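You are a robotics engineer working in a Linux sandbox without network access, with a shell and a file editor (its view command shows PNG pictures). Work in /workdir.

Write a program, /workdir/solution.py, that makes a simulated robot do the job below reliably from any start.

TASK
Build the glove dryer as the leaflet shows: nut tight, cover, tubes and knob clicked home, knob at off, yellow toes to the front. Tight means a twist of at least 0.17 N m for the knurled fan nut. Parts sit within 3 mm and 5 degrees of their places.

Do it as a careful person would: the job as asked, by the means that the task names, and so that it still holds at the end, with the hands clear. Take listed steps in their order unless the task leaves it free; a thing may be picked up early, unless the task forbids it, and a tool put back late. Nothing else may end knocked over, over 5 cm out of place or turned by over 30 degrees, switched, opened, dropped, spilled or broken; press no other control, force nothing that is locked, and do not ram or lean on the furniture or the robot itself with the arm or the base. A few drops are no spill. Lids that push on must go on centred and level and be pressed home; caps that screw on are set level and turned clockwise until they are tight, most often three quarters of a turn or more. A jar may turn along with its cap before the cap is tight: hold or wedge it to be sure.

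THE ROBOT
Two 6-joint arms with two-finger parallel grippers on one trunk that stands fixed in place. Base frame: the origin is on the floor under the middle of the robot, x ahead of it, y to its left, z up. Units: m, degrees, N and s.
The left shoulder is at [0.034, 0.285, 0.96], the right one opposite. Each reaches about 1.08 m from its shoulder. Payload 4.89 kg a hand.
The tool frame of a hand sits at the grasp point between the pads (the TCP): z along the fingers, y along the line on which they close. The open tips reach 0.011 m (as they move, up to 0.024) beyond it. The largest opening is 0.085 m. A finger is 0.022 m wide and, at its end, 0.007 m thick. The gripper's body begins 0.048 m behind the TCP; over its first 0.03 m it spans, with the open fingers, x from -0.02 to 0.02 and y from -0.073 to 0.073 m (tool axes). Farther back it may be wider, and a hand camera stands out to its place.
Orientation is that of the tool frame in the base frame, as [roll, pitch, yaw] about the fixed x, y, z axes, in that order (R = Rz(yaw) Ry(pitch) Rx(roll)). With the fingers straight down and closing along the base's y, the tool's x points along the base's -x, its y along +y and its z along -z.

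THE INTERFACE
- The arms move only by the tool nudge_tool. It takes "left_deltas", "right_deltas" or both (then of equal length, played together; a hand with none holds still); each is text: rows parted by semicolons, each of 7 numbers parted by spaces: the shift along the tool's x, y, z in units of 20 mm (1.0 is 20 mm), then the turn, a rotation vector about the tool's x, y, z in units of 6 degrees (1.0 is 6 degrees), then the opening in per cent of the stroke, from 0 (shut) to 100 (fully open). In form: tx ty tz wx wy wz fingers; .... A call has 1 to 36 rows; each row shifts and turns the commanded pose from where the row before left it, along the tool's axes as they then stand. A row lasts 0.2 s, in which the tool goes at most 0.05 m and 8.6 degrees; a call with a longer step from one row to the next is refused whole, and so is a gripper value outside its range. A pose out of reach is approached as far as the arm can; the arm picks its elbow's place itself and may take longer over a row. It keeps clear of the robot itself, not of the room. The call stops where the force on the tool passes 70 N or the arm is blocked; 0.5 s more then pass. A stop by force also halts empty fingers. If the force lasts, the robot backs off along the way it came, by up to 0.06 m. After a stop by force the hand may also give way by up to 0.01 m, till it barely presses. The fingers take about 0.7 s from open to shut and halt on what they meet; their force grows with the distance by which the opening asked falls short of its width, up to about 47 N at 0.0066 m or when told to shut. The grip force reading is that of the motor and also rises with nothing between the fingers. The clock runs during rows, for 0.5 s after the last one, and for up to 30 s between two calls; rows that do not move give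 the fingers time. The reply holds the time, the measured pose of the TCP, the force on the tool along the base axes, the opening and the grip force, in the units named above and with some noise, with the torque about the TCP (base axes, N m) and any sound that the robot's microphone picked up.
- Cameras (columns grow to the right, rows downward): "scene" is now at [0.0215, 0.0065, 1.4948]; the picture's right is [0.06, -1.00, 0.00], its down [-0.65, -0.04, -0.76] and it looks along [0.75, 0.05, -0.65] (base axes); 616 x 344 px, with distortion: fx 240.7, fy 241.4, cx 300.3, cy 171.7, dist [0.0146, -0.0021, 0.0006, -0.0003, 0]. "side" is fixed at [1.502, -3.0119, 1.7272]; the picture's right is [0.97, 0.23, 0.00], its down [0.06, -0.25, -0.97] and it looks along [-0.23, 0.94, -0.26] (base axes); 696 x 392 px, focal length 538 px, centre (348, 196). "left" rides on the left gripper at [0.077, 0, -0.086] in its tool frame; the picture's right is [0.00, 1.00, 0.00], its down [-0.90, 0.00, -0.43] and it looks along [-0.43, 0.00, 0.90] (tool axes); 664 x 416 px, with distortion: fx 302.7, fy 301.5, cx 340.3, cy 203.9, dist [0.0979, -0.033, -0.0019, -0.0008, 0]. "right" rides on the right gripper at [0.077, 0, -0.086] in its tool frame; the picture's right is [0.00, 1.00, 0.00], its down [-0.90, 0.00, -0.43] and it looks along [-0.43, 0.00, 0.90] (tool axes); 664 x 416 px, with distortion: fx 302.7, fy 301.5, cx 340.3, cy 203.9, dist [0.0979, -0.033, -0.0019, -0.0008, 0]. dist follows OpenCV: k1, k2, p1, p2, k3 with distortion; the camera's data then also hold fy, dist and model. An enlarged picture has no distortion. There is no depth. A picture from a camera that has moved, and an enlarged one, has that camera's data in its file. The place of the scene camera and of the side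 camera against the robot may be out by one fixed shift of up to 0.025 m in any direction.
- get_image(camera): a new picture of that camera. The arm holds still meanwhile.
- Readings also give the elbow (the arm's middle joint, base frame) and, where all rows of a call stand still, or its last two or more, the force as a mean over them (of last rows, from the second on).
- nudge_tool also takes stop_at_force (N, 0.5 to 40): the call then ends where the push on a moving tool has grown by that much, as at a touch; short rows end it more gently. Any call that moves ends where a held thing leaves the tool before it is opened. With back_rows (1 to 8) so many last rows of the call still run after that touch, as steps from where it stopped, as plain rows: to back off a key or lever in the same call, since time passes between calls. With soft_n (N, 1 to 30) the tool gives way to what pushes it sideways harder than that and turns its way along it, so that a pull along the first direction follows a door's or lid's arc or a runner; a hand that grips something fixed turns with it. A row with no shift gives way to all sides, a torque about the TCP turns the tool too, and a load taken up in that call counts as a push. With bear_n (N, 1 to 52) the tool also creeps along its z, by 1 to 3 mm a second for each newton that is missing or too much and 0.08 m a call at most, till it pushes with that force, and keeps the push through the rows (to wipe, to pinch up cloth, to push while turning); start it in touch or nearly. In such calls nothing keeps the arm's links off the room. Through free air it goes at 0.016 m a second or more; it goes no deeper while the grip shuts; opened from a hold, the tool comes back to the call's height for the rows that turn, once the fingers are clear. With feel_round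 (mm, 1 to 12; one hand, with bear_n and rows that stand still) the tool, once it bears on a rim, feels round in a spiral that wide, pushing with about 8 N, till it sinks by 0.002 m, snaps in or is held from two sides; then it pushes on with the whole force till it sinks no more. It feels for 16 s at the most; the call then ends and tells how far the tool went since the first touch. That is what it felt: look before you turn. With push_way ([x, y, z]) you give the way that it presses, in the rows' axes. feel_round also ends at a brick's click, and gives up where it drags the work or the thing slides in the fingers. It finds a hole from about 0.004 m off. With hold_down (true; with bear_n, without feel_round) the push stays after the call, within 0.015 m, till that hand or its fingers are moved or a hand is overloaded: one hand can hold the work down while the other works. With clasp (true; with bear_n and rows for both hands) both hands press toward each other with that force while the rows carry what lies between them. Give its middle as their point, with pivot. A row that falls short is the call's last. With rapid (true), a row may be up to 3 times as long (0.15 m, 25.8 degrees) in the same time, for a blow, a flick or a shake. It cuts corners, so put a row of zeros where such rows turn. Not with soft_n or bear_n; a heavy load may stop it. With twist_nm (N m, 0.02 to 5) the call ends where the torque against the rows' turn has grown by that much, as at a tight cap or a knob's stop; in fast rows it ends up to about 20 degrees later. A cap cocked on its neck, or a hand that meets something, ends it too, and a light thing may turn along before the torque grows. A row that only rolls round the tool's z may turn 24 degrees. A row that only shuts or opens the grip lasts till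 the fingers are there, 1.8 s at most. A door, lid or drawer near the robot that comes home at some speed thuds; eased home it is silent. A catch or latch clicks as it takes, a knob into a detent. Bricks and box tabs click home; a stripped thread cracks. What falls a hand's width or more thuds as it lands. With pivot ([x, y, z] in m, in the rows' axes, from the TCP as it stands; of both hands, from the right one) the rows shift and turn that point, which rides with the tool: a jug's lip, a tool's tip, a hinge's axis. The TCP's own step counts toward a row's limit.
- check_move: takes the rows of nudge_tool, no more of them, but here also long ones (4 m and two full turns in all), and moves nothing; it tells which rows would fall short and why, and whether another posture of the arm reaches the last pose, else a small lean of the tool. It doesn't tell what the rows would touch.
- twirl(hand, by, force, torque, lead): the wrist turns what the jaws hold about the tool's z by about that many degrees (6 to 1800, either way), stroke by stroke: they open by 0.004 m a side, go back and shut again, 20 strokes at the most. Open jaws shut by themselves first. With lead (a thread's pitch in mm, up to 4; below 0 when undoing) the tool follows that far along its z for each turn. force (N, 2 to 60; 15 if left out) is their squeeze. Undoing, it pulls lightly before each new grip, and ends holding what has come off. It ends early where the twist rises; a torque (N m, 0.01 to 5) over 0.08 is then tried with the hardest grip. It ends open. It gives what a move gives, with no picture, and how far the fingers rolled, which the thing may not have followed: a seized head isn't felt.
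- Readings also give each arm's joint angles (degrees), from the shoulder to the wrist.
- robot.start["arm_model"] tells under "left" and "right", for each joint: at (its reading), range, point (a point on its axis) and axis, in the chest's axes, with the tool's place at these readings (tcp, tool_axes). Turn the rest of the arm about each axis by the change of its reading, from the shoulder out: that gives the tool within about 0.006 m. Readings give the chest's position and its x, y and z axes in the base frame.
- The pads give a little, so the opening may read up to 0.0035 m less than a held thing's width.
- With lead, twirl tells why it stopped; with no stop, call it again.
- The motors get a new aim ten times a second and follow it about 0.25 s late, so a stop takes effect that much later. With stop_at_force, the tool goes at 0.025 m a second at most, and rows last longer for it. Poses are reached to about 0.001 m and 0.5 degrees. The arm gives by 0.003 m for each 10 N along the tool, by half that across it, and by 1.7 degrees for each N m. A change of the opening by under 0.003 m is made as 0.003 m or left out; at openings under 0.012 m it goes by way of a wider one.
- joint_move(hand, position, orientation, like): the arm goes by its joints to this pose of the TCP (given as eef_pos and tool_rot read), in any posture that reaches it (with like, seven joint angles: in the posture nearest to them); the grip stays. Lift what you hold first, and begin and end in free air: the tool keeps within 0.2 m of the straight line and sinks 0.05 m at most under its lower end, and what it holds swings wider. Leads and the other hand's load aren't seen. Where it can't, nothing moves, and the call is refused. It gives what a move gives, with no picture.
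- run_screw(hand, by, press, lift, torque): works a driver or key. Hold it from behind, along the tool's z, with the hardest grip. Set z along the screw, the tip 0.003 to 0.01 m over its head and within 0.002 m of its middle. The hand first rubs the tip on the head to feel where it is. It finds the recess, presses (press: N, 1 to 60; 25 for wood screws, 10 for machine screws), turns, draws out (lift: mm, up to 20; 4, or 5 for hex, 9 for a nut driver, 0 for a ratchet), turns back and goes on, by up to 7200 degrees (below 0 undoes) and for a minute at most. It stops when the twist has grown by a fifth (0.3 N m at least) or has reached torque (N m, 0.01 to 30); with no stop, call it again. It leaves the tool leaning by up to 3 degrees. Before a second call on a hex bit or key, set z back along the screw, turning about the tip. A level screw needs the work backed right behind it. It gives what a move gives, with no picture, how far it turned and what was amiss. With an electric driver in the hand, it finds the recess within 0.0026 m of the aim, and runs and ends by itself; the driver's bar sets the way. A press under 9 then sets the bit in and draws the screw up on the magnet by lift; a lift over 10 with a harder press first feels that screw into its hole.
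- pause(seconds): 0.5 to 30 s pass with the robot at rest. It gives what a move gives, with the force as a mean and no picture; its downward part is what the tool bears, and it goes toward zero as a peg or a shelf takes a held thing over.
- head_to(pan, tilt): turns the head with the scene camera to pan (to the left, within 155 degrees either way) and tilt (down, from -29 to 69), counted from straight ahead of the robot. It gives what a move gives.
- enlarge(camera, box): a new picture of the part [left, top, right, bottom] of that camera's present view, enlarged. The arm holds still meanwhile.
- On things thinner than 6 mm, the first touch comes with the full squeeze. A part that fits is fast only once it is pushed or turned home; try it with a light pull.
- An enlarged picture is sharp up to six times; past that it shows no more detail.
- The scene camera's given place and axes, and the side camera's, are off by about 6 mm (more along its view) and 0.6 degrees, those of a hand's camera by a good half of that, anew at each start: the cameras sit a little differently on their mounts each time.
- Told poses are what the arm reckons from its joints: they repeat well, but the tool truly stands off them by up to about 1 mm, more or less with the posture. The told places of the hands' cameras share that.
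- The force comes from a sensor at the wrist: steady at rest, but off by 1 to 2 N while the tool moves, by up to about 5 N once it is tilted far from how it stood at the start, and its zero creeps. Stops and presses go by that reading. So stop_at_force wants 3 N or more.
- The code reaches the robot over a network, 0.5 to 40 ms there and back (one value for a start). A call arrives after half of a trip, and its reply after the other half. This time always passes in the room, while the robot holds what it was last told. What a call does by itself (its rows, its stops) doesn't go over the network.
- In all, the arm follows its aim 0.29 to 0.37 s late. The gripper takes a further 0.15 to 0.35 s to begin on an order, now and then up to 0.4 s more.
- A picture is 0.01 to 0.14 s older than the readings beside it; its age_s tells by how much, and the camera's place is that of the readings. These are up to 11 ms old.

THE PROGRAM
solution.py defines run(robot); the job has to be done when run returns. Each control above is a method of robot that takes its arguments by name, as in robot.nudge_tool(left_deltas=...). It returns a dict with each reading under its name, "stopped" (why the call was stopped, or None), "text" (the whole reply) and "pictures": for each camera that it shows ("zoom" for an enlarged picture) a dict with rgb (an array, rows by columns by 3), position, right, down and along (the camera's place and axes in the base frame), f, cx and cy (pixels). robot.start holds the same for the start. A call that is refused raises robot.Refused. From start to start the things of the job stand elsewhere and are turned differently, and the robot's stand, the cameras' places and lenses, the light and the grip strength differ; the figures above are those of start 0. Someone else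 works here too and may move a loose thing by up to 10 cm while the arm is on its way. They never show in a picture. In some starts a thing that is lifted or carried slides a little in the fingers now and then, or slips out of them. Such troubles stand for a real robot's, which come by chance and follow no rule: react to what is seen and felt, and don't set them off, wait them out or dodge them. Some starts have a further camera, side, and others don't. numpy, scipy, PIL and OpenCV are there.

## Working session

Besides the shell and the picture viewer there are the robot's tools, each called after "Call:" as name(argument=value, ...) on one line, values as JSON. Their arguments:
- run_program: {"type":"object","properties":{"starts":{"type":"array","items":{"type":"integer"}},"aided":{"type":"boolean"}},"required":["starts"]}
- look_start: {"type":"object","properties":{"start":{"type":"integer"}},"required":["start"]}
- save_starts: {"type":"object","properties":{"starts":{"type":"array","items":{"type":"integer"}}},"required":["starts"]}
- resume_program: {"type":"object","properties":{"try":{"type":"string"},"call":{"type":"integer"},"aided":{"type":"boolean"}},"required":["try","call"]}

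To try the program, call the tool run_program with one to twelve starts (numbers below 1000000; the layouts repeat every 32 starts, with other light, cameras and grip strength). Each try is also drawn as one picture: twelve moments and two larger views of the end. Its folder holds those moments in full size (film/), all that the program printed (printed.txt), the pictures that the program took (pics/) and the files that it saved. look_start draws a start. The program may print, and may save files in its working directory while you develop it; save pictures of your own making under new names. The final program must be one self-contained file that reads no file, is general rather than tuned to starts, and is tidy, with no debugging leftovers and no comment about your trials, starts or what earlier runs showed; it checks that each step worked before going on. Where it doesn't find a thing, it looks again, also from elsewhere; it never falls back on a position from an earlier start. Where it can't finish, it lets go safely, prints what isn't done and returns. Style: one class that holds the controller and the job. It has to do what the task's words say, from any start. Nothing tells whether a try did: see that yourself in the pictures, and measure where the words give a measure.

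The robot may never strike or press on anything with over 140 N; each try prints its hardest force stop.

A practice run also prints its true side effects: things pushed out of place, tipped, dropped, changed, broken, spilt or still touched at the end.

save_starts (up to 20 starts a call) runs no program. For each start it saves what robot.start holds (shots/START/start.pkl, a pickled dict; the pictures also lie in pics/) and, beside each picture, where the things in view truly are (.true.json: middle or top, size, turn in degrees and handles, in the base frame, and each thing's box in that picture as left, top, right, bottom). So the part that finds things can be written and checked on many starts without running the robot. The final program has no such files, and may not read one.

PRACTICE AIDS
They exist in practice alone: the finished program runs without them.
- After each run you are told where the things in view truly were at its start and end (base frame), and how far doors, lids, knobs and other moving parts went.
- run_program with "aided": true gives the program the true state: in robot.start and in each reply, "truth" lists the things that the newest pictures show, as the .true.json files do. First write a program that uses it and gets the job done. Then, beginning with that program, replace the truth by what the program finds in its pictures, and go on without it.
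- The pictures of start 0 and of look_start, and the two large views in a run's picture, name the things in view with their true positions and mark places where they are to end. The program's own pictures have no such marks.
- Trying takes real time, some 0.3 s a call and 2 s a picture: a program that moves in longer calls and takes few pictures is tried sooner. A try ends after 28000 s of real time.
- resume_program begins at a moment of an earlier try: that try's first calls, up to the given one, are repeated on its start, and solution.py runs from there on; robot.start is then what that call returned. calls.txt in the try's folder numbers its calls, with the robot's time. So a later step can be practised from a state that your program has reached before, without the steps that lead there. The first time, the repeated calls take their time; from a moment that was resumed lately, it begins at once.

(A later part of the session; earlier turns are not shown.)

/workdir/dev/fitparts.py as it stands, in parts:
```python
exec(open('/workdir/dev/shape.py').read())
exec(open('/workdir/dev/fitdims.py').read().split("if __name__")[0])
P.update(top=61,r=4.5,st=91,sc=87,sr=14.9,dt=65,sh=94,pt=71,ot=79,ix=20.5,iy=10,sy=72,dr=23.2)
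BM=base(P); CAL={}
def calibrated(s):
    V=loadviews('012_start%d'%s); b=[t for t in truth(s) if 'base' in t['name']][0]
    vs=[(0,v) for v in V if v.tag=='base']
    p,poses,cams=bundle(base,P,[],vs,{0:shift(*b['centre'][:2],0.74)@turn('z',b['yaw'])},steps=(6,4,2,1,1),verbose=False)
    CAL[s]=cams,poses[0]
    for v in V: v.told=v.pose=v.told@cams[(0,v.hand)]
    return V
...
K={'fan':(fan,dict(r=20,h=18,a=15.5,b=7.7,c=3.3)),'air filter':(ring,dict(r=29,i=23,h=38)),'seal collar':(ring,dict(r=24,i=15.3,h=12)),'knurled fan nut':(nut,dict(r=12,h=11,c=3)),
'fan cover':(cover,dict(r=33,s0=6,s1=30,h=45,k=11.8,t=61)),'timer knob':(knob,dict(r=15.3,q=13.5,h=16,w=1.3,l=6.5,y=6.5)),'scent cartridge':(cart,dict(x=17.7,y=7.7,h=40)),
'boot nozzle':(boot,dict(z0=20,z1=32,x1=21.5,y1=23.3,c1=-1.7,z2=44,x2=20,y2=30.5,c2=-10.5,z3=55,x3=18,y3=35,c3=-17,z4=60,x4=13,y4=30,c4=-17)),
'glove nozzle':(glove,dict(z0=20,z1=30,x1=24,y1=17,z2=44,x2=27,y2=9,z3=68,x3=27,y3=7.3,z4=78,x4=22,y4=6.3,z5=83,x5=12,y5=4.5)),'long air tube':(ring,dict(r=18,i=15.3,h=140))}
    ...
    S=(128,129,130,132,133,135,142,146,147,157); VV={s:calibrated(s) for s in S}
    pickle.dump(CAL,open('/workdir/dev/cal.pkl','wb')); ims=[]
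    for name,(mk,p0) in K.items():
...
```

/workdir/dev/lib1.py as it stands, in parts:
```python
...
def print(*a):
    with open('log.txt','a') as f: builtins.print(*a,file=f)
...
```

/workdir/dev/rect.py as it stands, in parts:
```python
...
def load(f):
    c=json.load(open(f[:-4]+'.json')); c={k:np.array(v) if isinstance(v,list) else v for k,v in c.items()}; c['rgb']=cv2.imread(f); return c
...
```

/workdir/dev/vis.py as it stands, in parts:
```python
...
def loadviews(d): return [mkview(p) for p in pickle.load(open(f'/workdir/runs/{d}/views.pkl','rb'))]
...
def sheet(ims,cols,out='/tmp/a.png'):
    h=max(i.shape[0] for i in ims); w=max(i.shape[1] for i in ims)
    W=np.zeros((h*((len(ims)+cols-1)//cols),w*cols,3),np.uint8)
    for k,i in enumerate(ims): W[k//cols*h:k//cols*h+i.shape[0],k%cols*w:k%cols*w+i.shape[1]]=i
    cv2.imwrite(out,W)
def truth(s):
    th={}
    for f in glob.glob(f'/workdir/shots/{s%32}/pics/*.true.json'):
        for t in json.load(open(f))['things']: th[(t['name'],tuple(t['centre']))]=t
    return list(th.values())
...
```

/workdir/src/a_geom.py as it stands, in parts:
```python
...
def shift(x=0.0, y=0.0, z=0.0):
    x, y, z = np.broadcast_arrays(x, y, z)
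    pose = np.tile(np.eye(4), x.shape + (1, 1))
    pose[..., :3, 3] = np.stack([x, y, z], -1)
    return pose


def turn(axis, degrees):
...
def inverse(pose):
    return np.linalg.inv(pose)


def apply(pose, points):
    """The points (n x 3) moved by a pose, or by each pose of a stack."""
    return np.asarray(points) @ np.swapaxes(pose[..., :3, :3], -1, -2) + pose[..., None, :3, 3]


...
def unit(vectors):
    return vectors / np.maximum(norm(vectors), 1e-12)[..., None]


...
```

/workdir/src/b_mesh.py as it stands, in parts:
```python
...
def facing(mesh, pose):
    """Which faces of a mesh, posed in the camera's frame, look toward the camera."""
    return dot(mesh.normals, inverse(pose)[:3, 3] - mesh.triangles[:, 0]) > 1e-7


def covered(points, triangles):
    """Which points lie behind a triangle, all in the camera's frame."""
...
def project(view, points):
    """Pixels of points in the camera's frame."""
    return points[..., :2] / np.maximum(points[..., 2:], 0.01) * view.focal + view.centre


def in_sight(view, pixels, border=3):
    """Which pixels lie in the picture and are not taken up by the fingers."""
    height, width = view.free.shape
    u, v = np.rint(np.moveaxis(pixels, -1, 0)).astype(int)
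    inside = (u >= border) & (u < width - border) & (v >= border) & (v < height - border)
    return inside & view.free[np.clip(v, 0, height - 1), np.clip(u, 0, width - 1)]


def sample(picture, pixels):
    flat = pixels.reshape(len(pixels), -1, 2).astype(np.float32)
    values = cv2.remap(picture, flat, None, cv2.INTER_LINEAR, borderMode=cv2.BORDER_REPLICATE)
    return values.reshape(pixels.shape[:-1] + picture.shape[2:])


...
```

View /tmp/a.png

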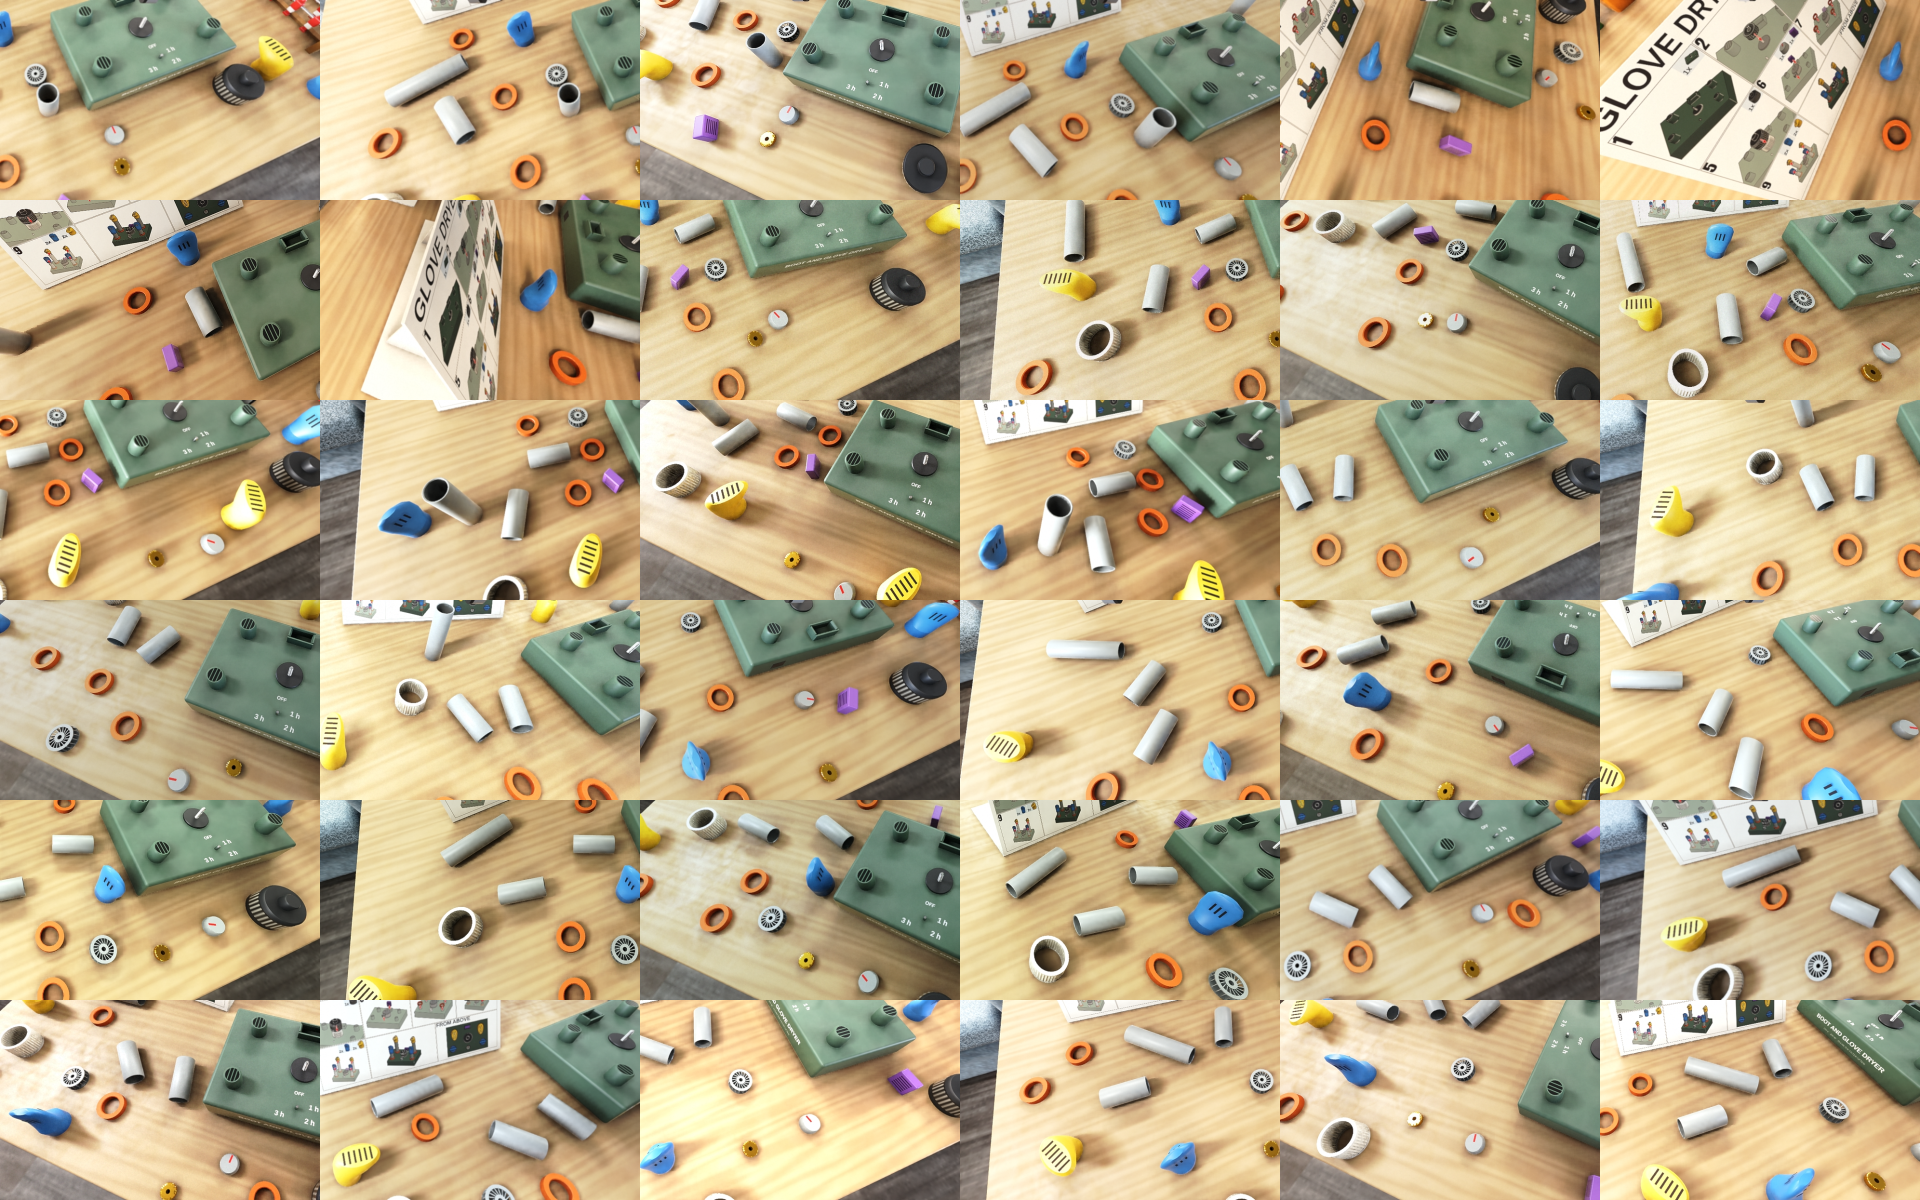

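```bash
cd /workdir
cat > /tmp/v.py <<'E'
exec(open('/workdir/dev/fitparts.py').read().split("if __name__")[0])
CAL=pickle.load(open('/workdir/dev/cal.pkl','rb'))
import matplotlib
E
python3 /tmp/v.py; cat > /tmp/v.py <<'E'
exec(open('/workdir/dev/fitparts.py').read().split("if __name__")[0])
CAL=pickle.load(open('/workdir/dev/cal.pkl','rb'))
px={}; ims=[]
for s in CAL:
    V=loadviews('012_start%d'%s)
    for v in V: v.pose=v.told@CAL[s][0][(0,v.hand)]
    for t in truth(s):
        n=t['name']
        if t['tilt']>5: continue
        T=shift(*t['centre'][:2],0.74)@turn('z',t['yaw'])@shift(0,0.015*(n=='boot nozzle'),0)
        m=BM if 'base' in n else K[n][0](K[n][1]) if n in K else None
        if m is None: print(n,t['size']); continue
        got=[]
        for v in V:
            if v.tag!='survey': continue
            C=inverse(v.pose)@T; f=facing(m,C); tr=m.triangles[f]
            i=np.random.choice(len(tr),60,p=m.areas[f]/m.areas[f].sum()); w=np.random.dirichlet([1,1,1],60)
            p=apply(C,(tr[i]*w[...,None]).sum(1)); p=p[~covered(p,apply(C,tr))]; q=project(v,p); ok=in_sight(v,q)
            if ok.sum()>5: px.setdefault(n,[]).append(sample(v.rgb,q[ok][:,None])[:,0])
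            if n=='scent cartridge' and ok.all():
                e=inverse(C)[:3,3]; a=unit(e)[1]
                if abs(a)>0.4: got.append((a,v))
            if 'base' in n:
                p=np.c_[np.random.uniform(.68,1,200),np.random.uniform(-.45,.45,200),np.full(200,.74)]; q=project(v,apply(inverse(v.pose),p)); ok=in_sight(v,q)
                if ok.sum()>5: px.setdefault('table',[]).append(sample(v.rgb,q[ok][:,None])[:,0])
        if got:
            got.sort(key=lambda x:x[0])
            for a,v in (got[0],got[-1]):
                q=project(v,apply(inverse(v.pose)@T,[[0,0,.02]]))[0]
                im=cv2.resize(cv2.getRectSubPix(np.ascontiguousarray(v.rgb[...,::-1]),(90,90),tuple(map(float,q))),(180,180),interpolation=cv2.INTER_CUBIC); cv2.putText(im,'%.2f'%a,(2,14),0,.5,(0,0,0)); ims.append(im)
px={k:np.vstack(v) for k,v in px.items()}; pickle.dump(px,open('/workdir/dev/px.pkl','wb'))
sheet(ims,10,'/tmp/b.png')
ims=[]
for n,c in px.items():
    c=c[np.random.permutation(len(c))[:6000]]
    h=cv2.cvtColor(c[None],cv2.COLOR_RGB2HSV_FULL)[0].astype(float); im=np.full((260,460,3),255,np.uint8)
    H=(h[:,0]*360/256+30)%360; H=np.where(H<120,H*2.5,300+(H-120)*.65)
    for x in range(0,120,10): cv2.line(im,(int(x*2.5),0),(int(x*2.5),260),(0,0,0) if x==30 else (220,220,220))
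    for y in range(0,256,51): cv2.line(im,(0,255-y),(460,255-y),(220,220,220))
    im[(255-h[:,1]).astype(int),(H+np.random.rand(len(H))*3).astype(int).clip(0,459)]=c[:,::-1]*.8
    cv2.putText(im,n,(300,14),0,.5,(0,0,0)); ims.append(im)
sheet(ims,4)
E
OMP_NUM_THREADS=1 python3 /tmp/v.py
```

```text
Traceback (most recent call last):
  File "/tmp/v.py", line 1, in <module>
    exec(open('/workdir/dev/fitparts.py').read().split("if __name__")[0])
    ~~~~^^^^^^^^^^^^^^^^^^^^^^^^^^^^^^^^^^^^^^^^^^^^^^^^^^^^^^^^^^^^^^^^^
  File "<string>", line 2
    exec(open('/workdir/dev/fitdims.py').read().split("
                                                      ^
SyntaxError: unterminated string literal (detected at line 2)
Traceback (most recent call last):
  File "/tmp/v.py", line 1, in <module>
    exec(open('/workdir/dev/fitparts.py').read().split("if __name__")[0])
    ~~~~^^^^^^^^^^^^^^^^^^^^^^^^^^^^^^^^^^^^^^^^^^^^^^^^^^^^^^^^^^^^^^^^^
  File "<string>", line 2
    exec(open('/workdir/dev/fitdims.py').read().split("
                                                      ^
SyntaxError: unterminated string literal (detected at line 2)
```

View /tmp/a.png

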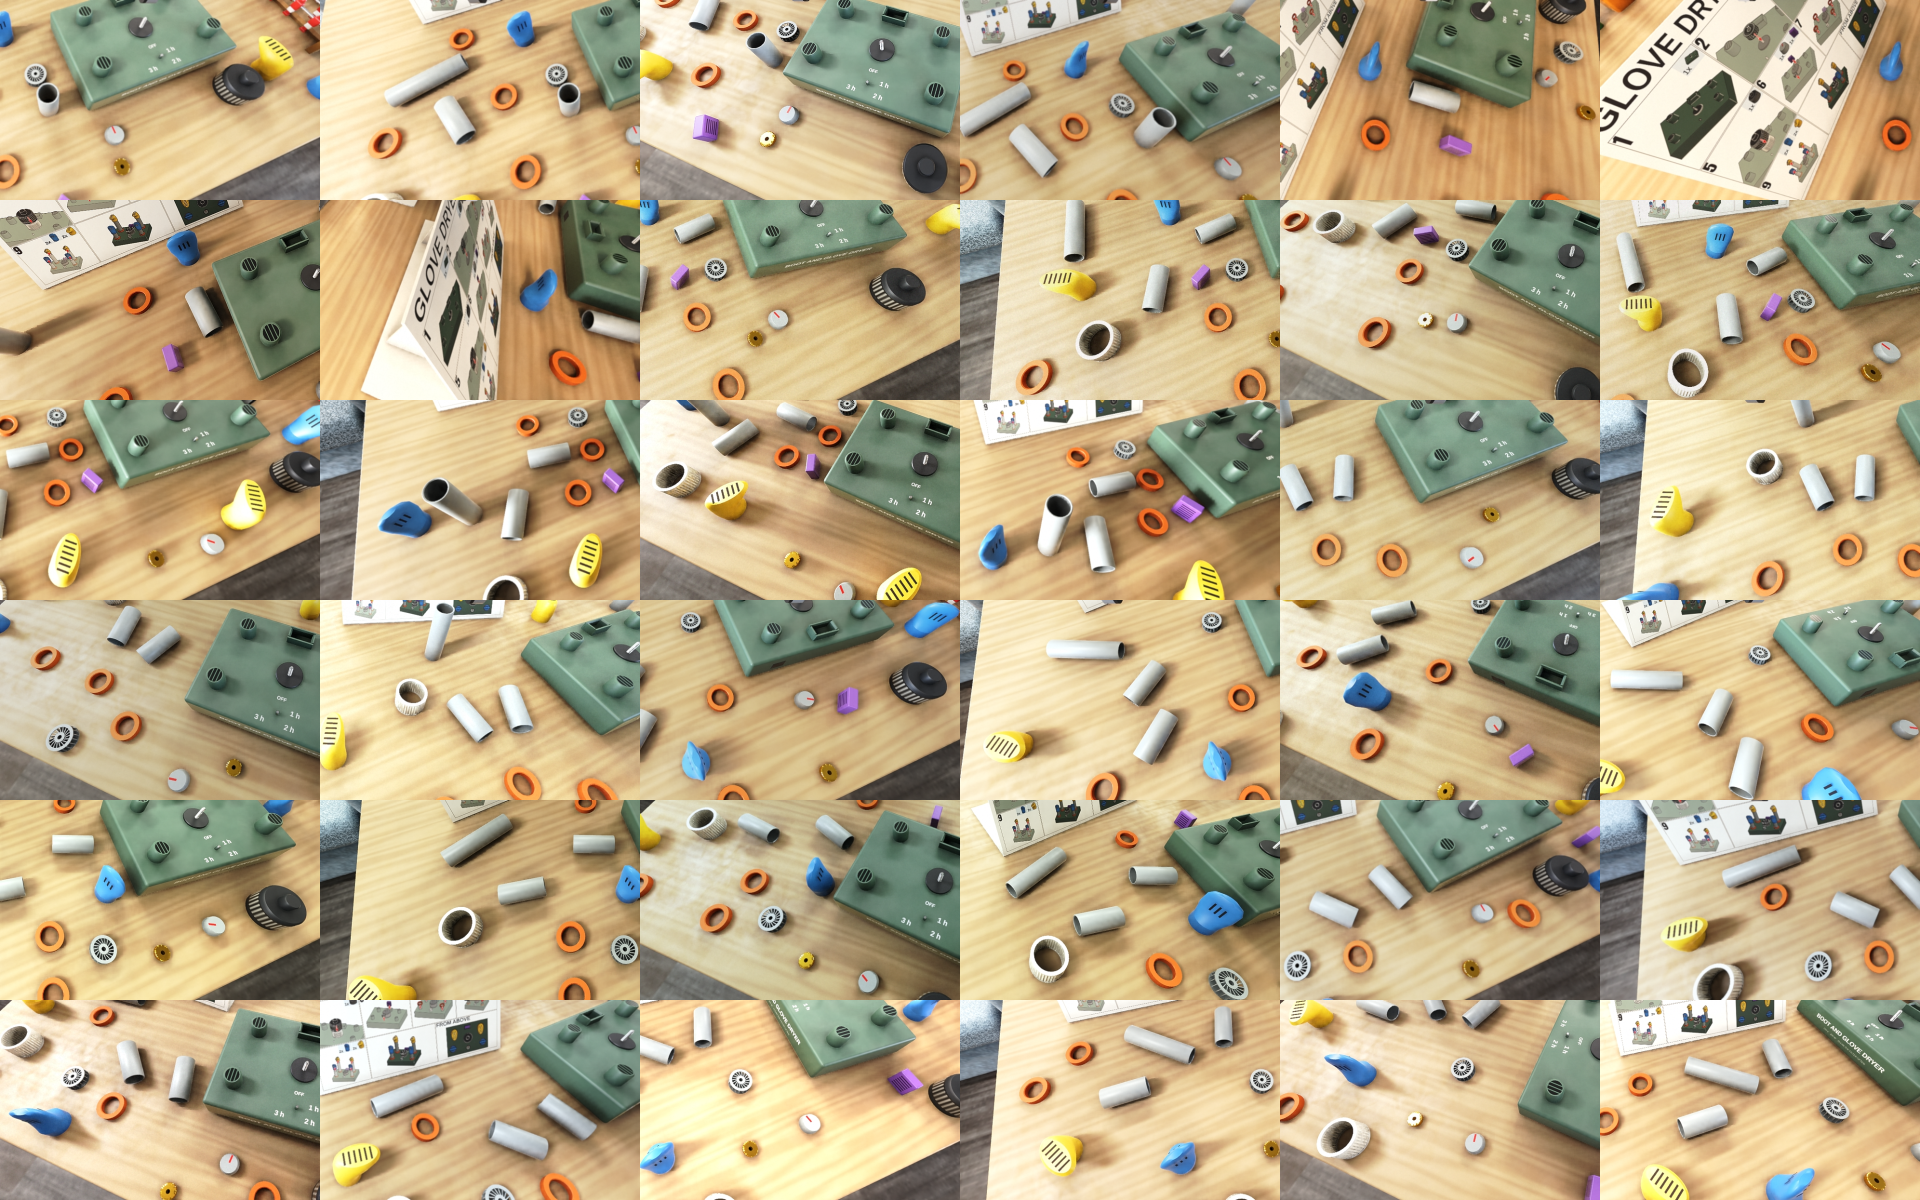

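View /tmp/b.png

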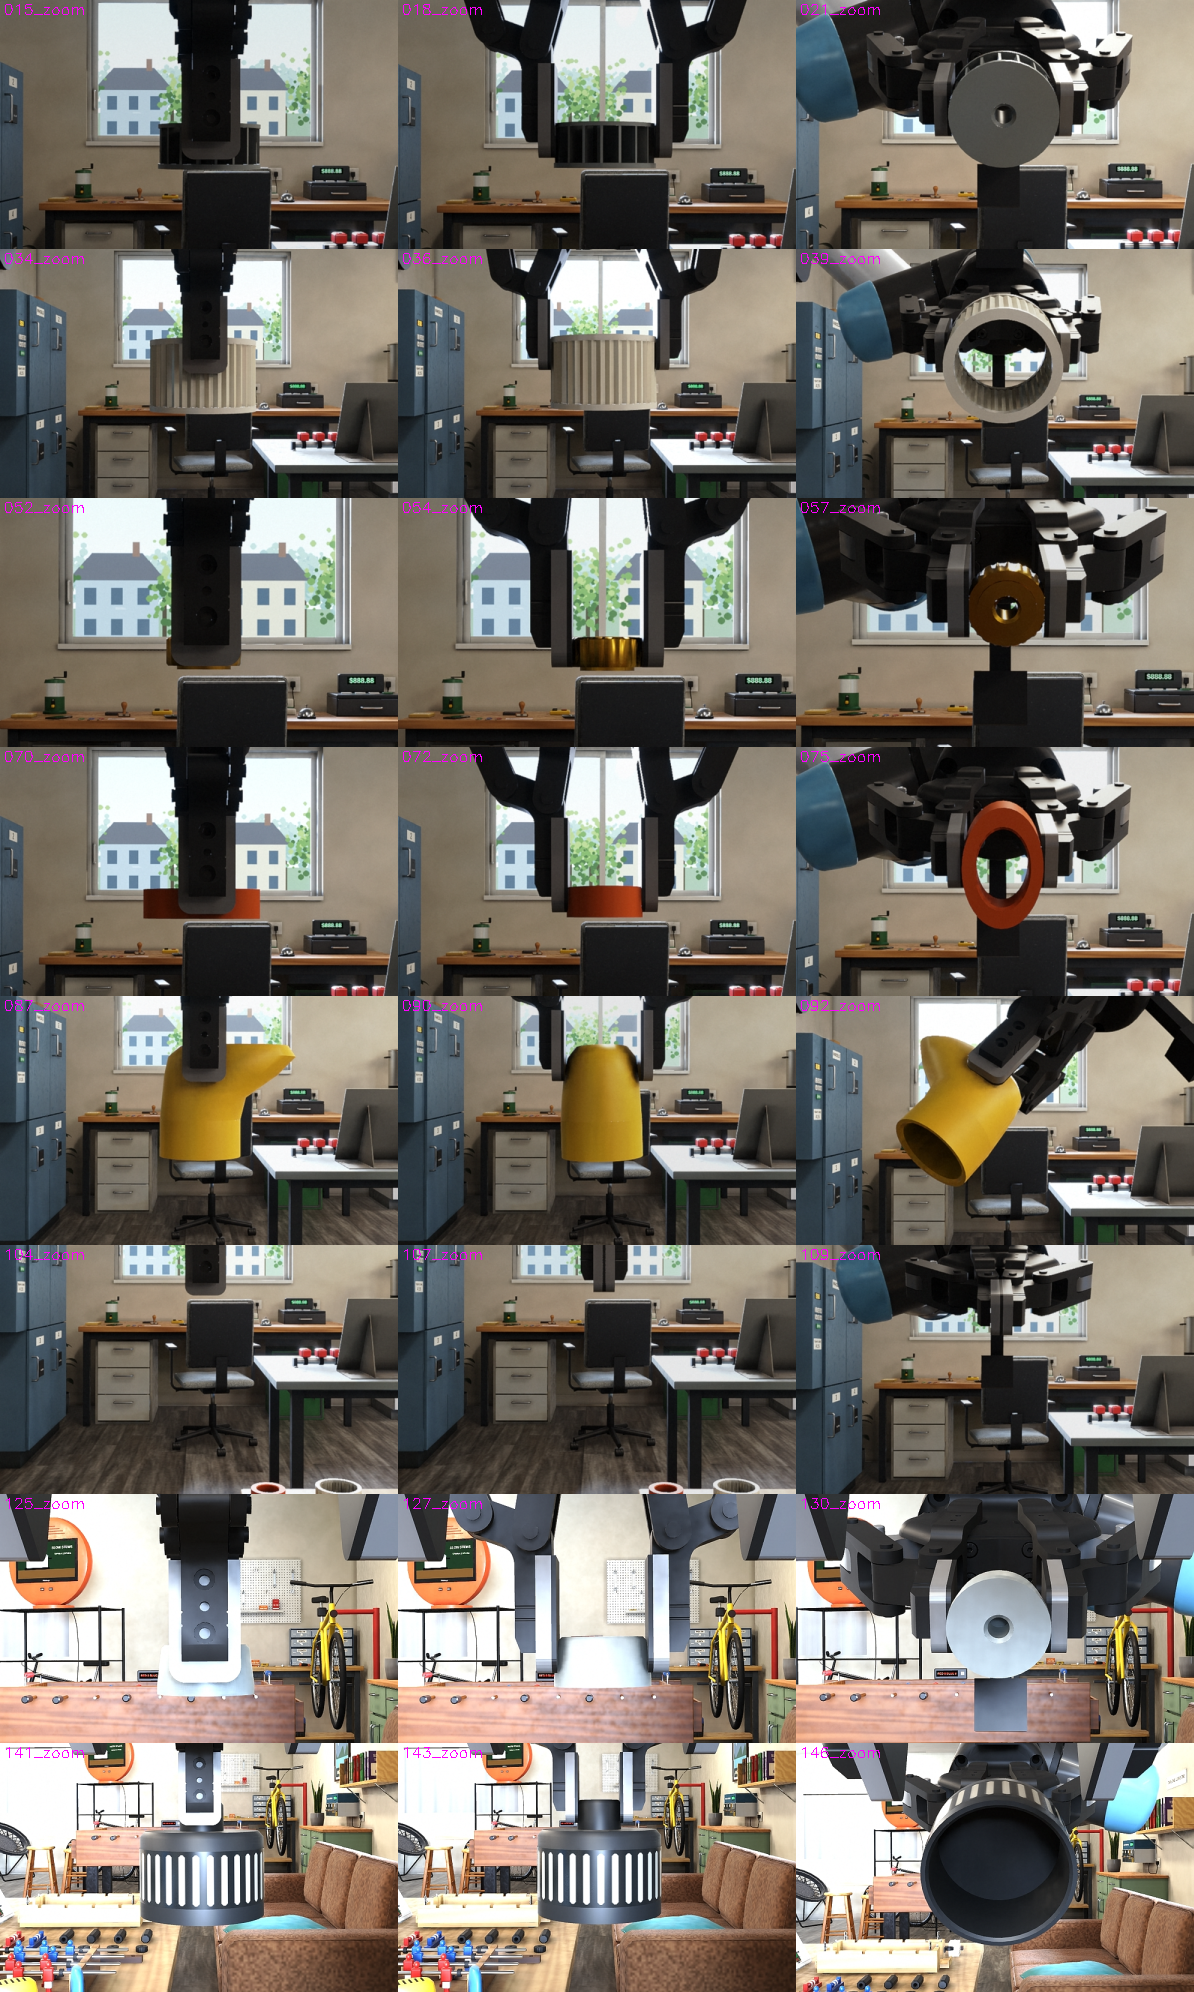

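```bash
cd /workdir; sed -i "1s/.*/exec(open('\/workdir\/dev\/fitparts.py').read().rsplit('if __name__',1)[0])/" /tmp/v.py; OMP_NUM_THREADS=1 python3 /tmp/v.py && python3 -c "
import cv2,numpy as np
a=cv2.imread('/tmp/a.png');b=cv2.imread('/tmp/b.png');print(a.shape,b.shape)
W=np.zeros((a.shape[0]+b.shape[0],max(a.shape[1],b.shape[1]),3),np.uint8);W[:a.shape[0],:a.shape[1]]=a;W[a.shape[0]:,:b.shape[1]]=b;cv2.imwrite('/tmp/c.png',W)"
```

```text
(780, 1840, 3) (360, 1800, 3)
```

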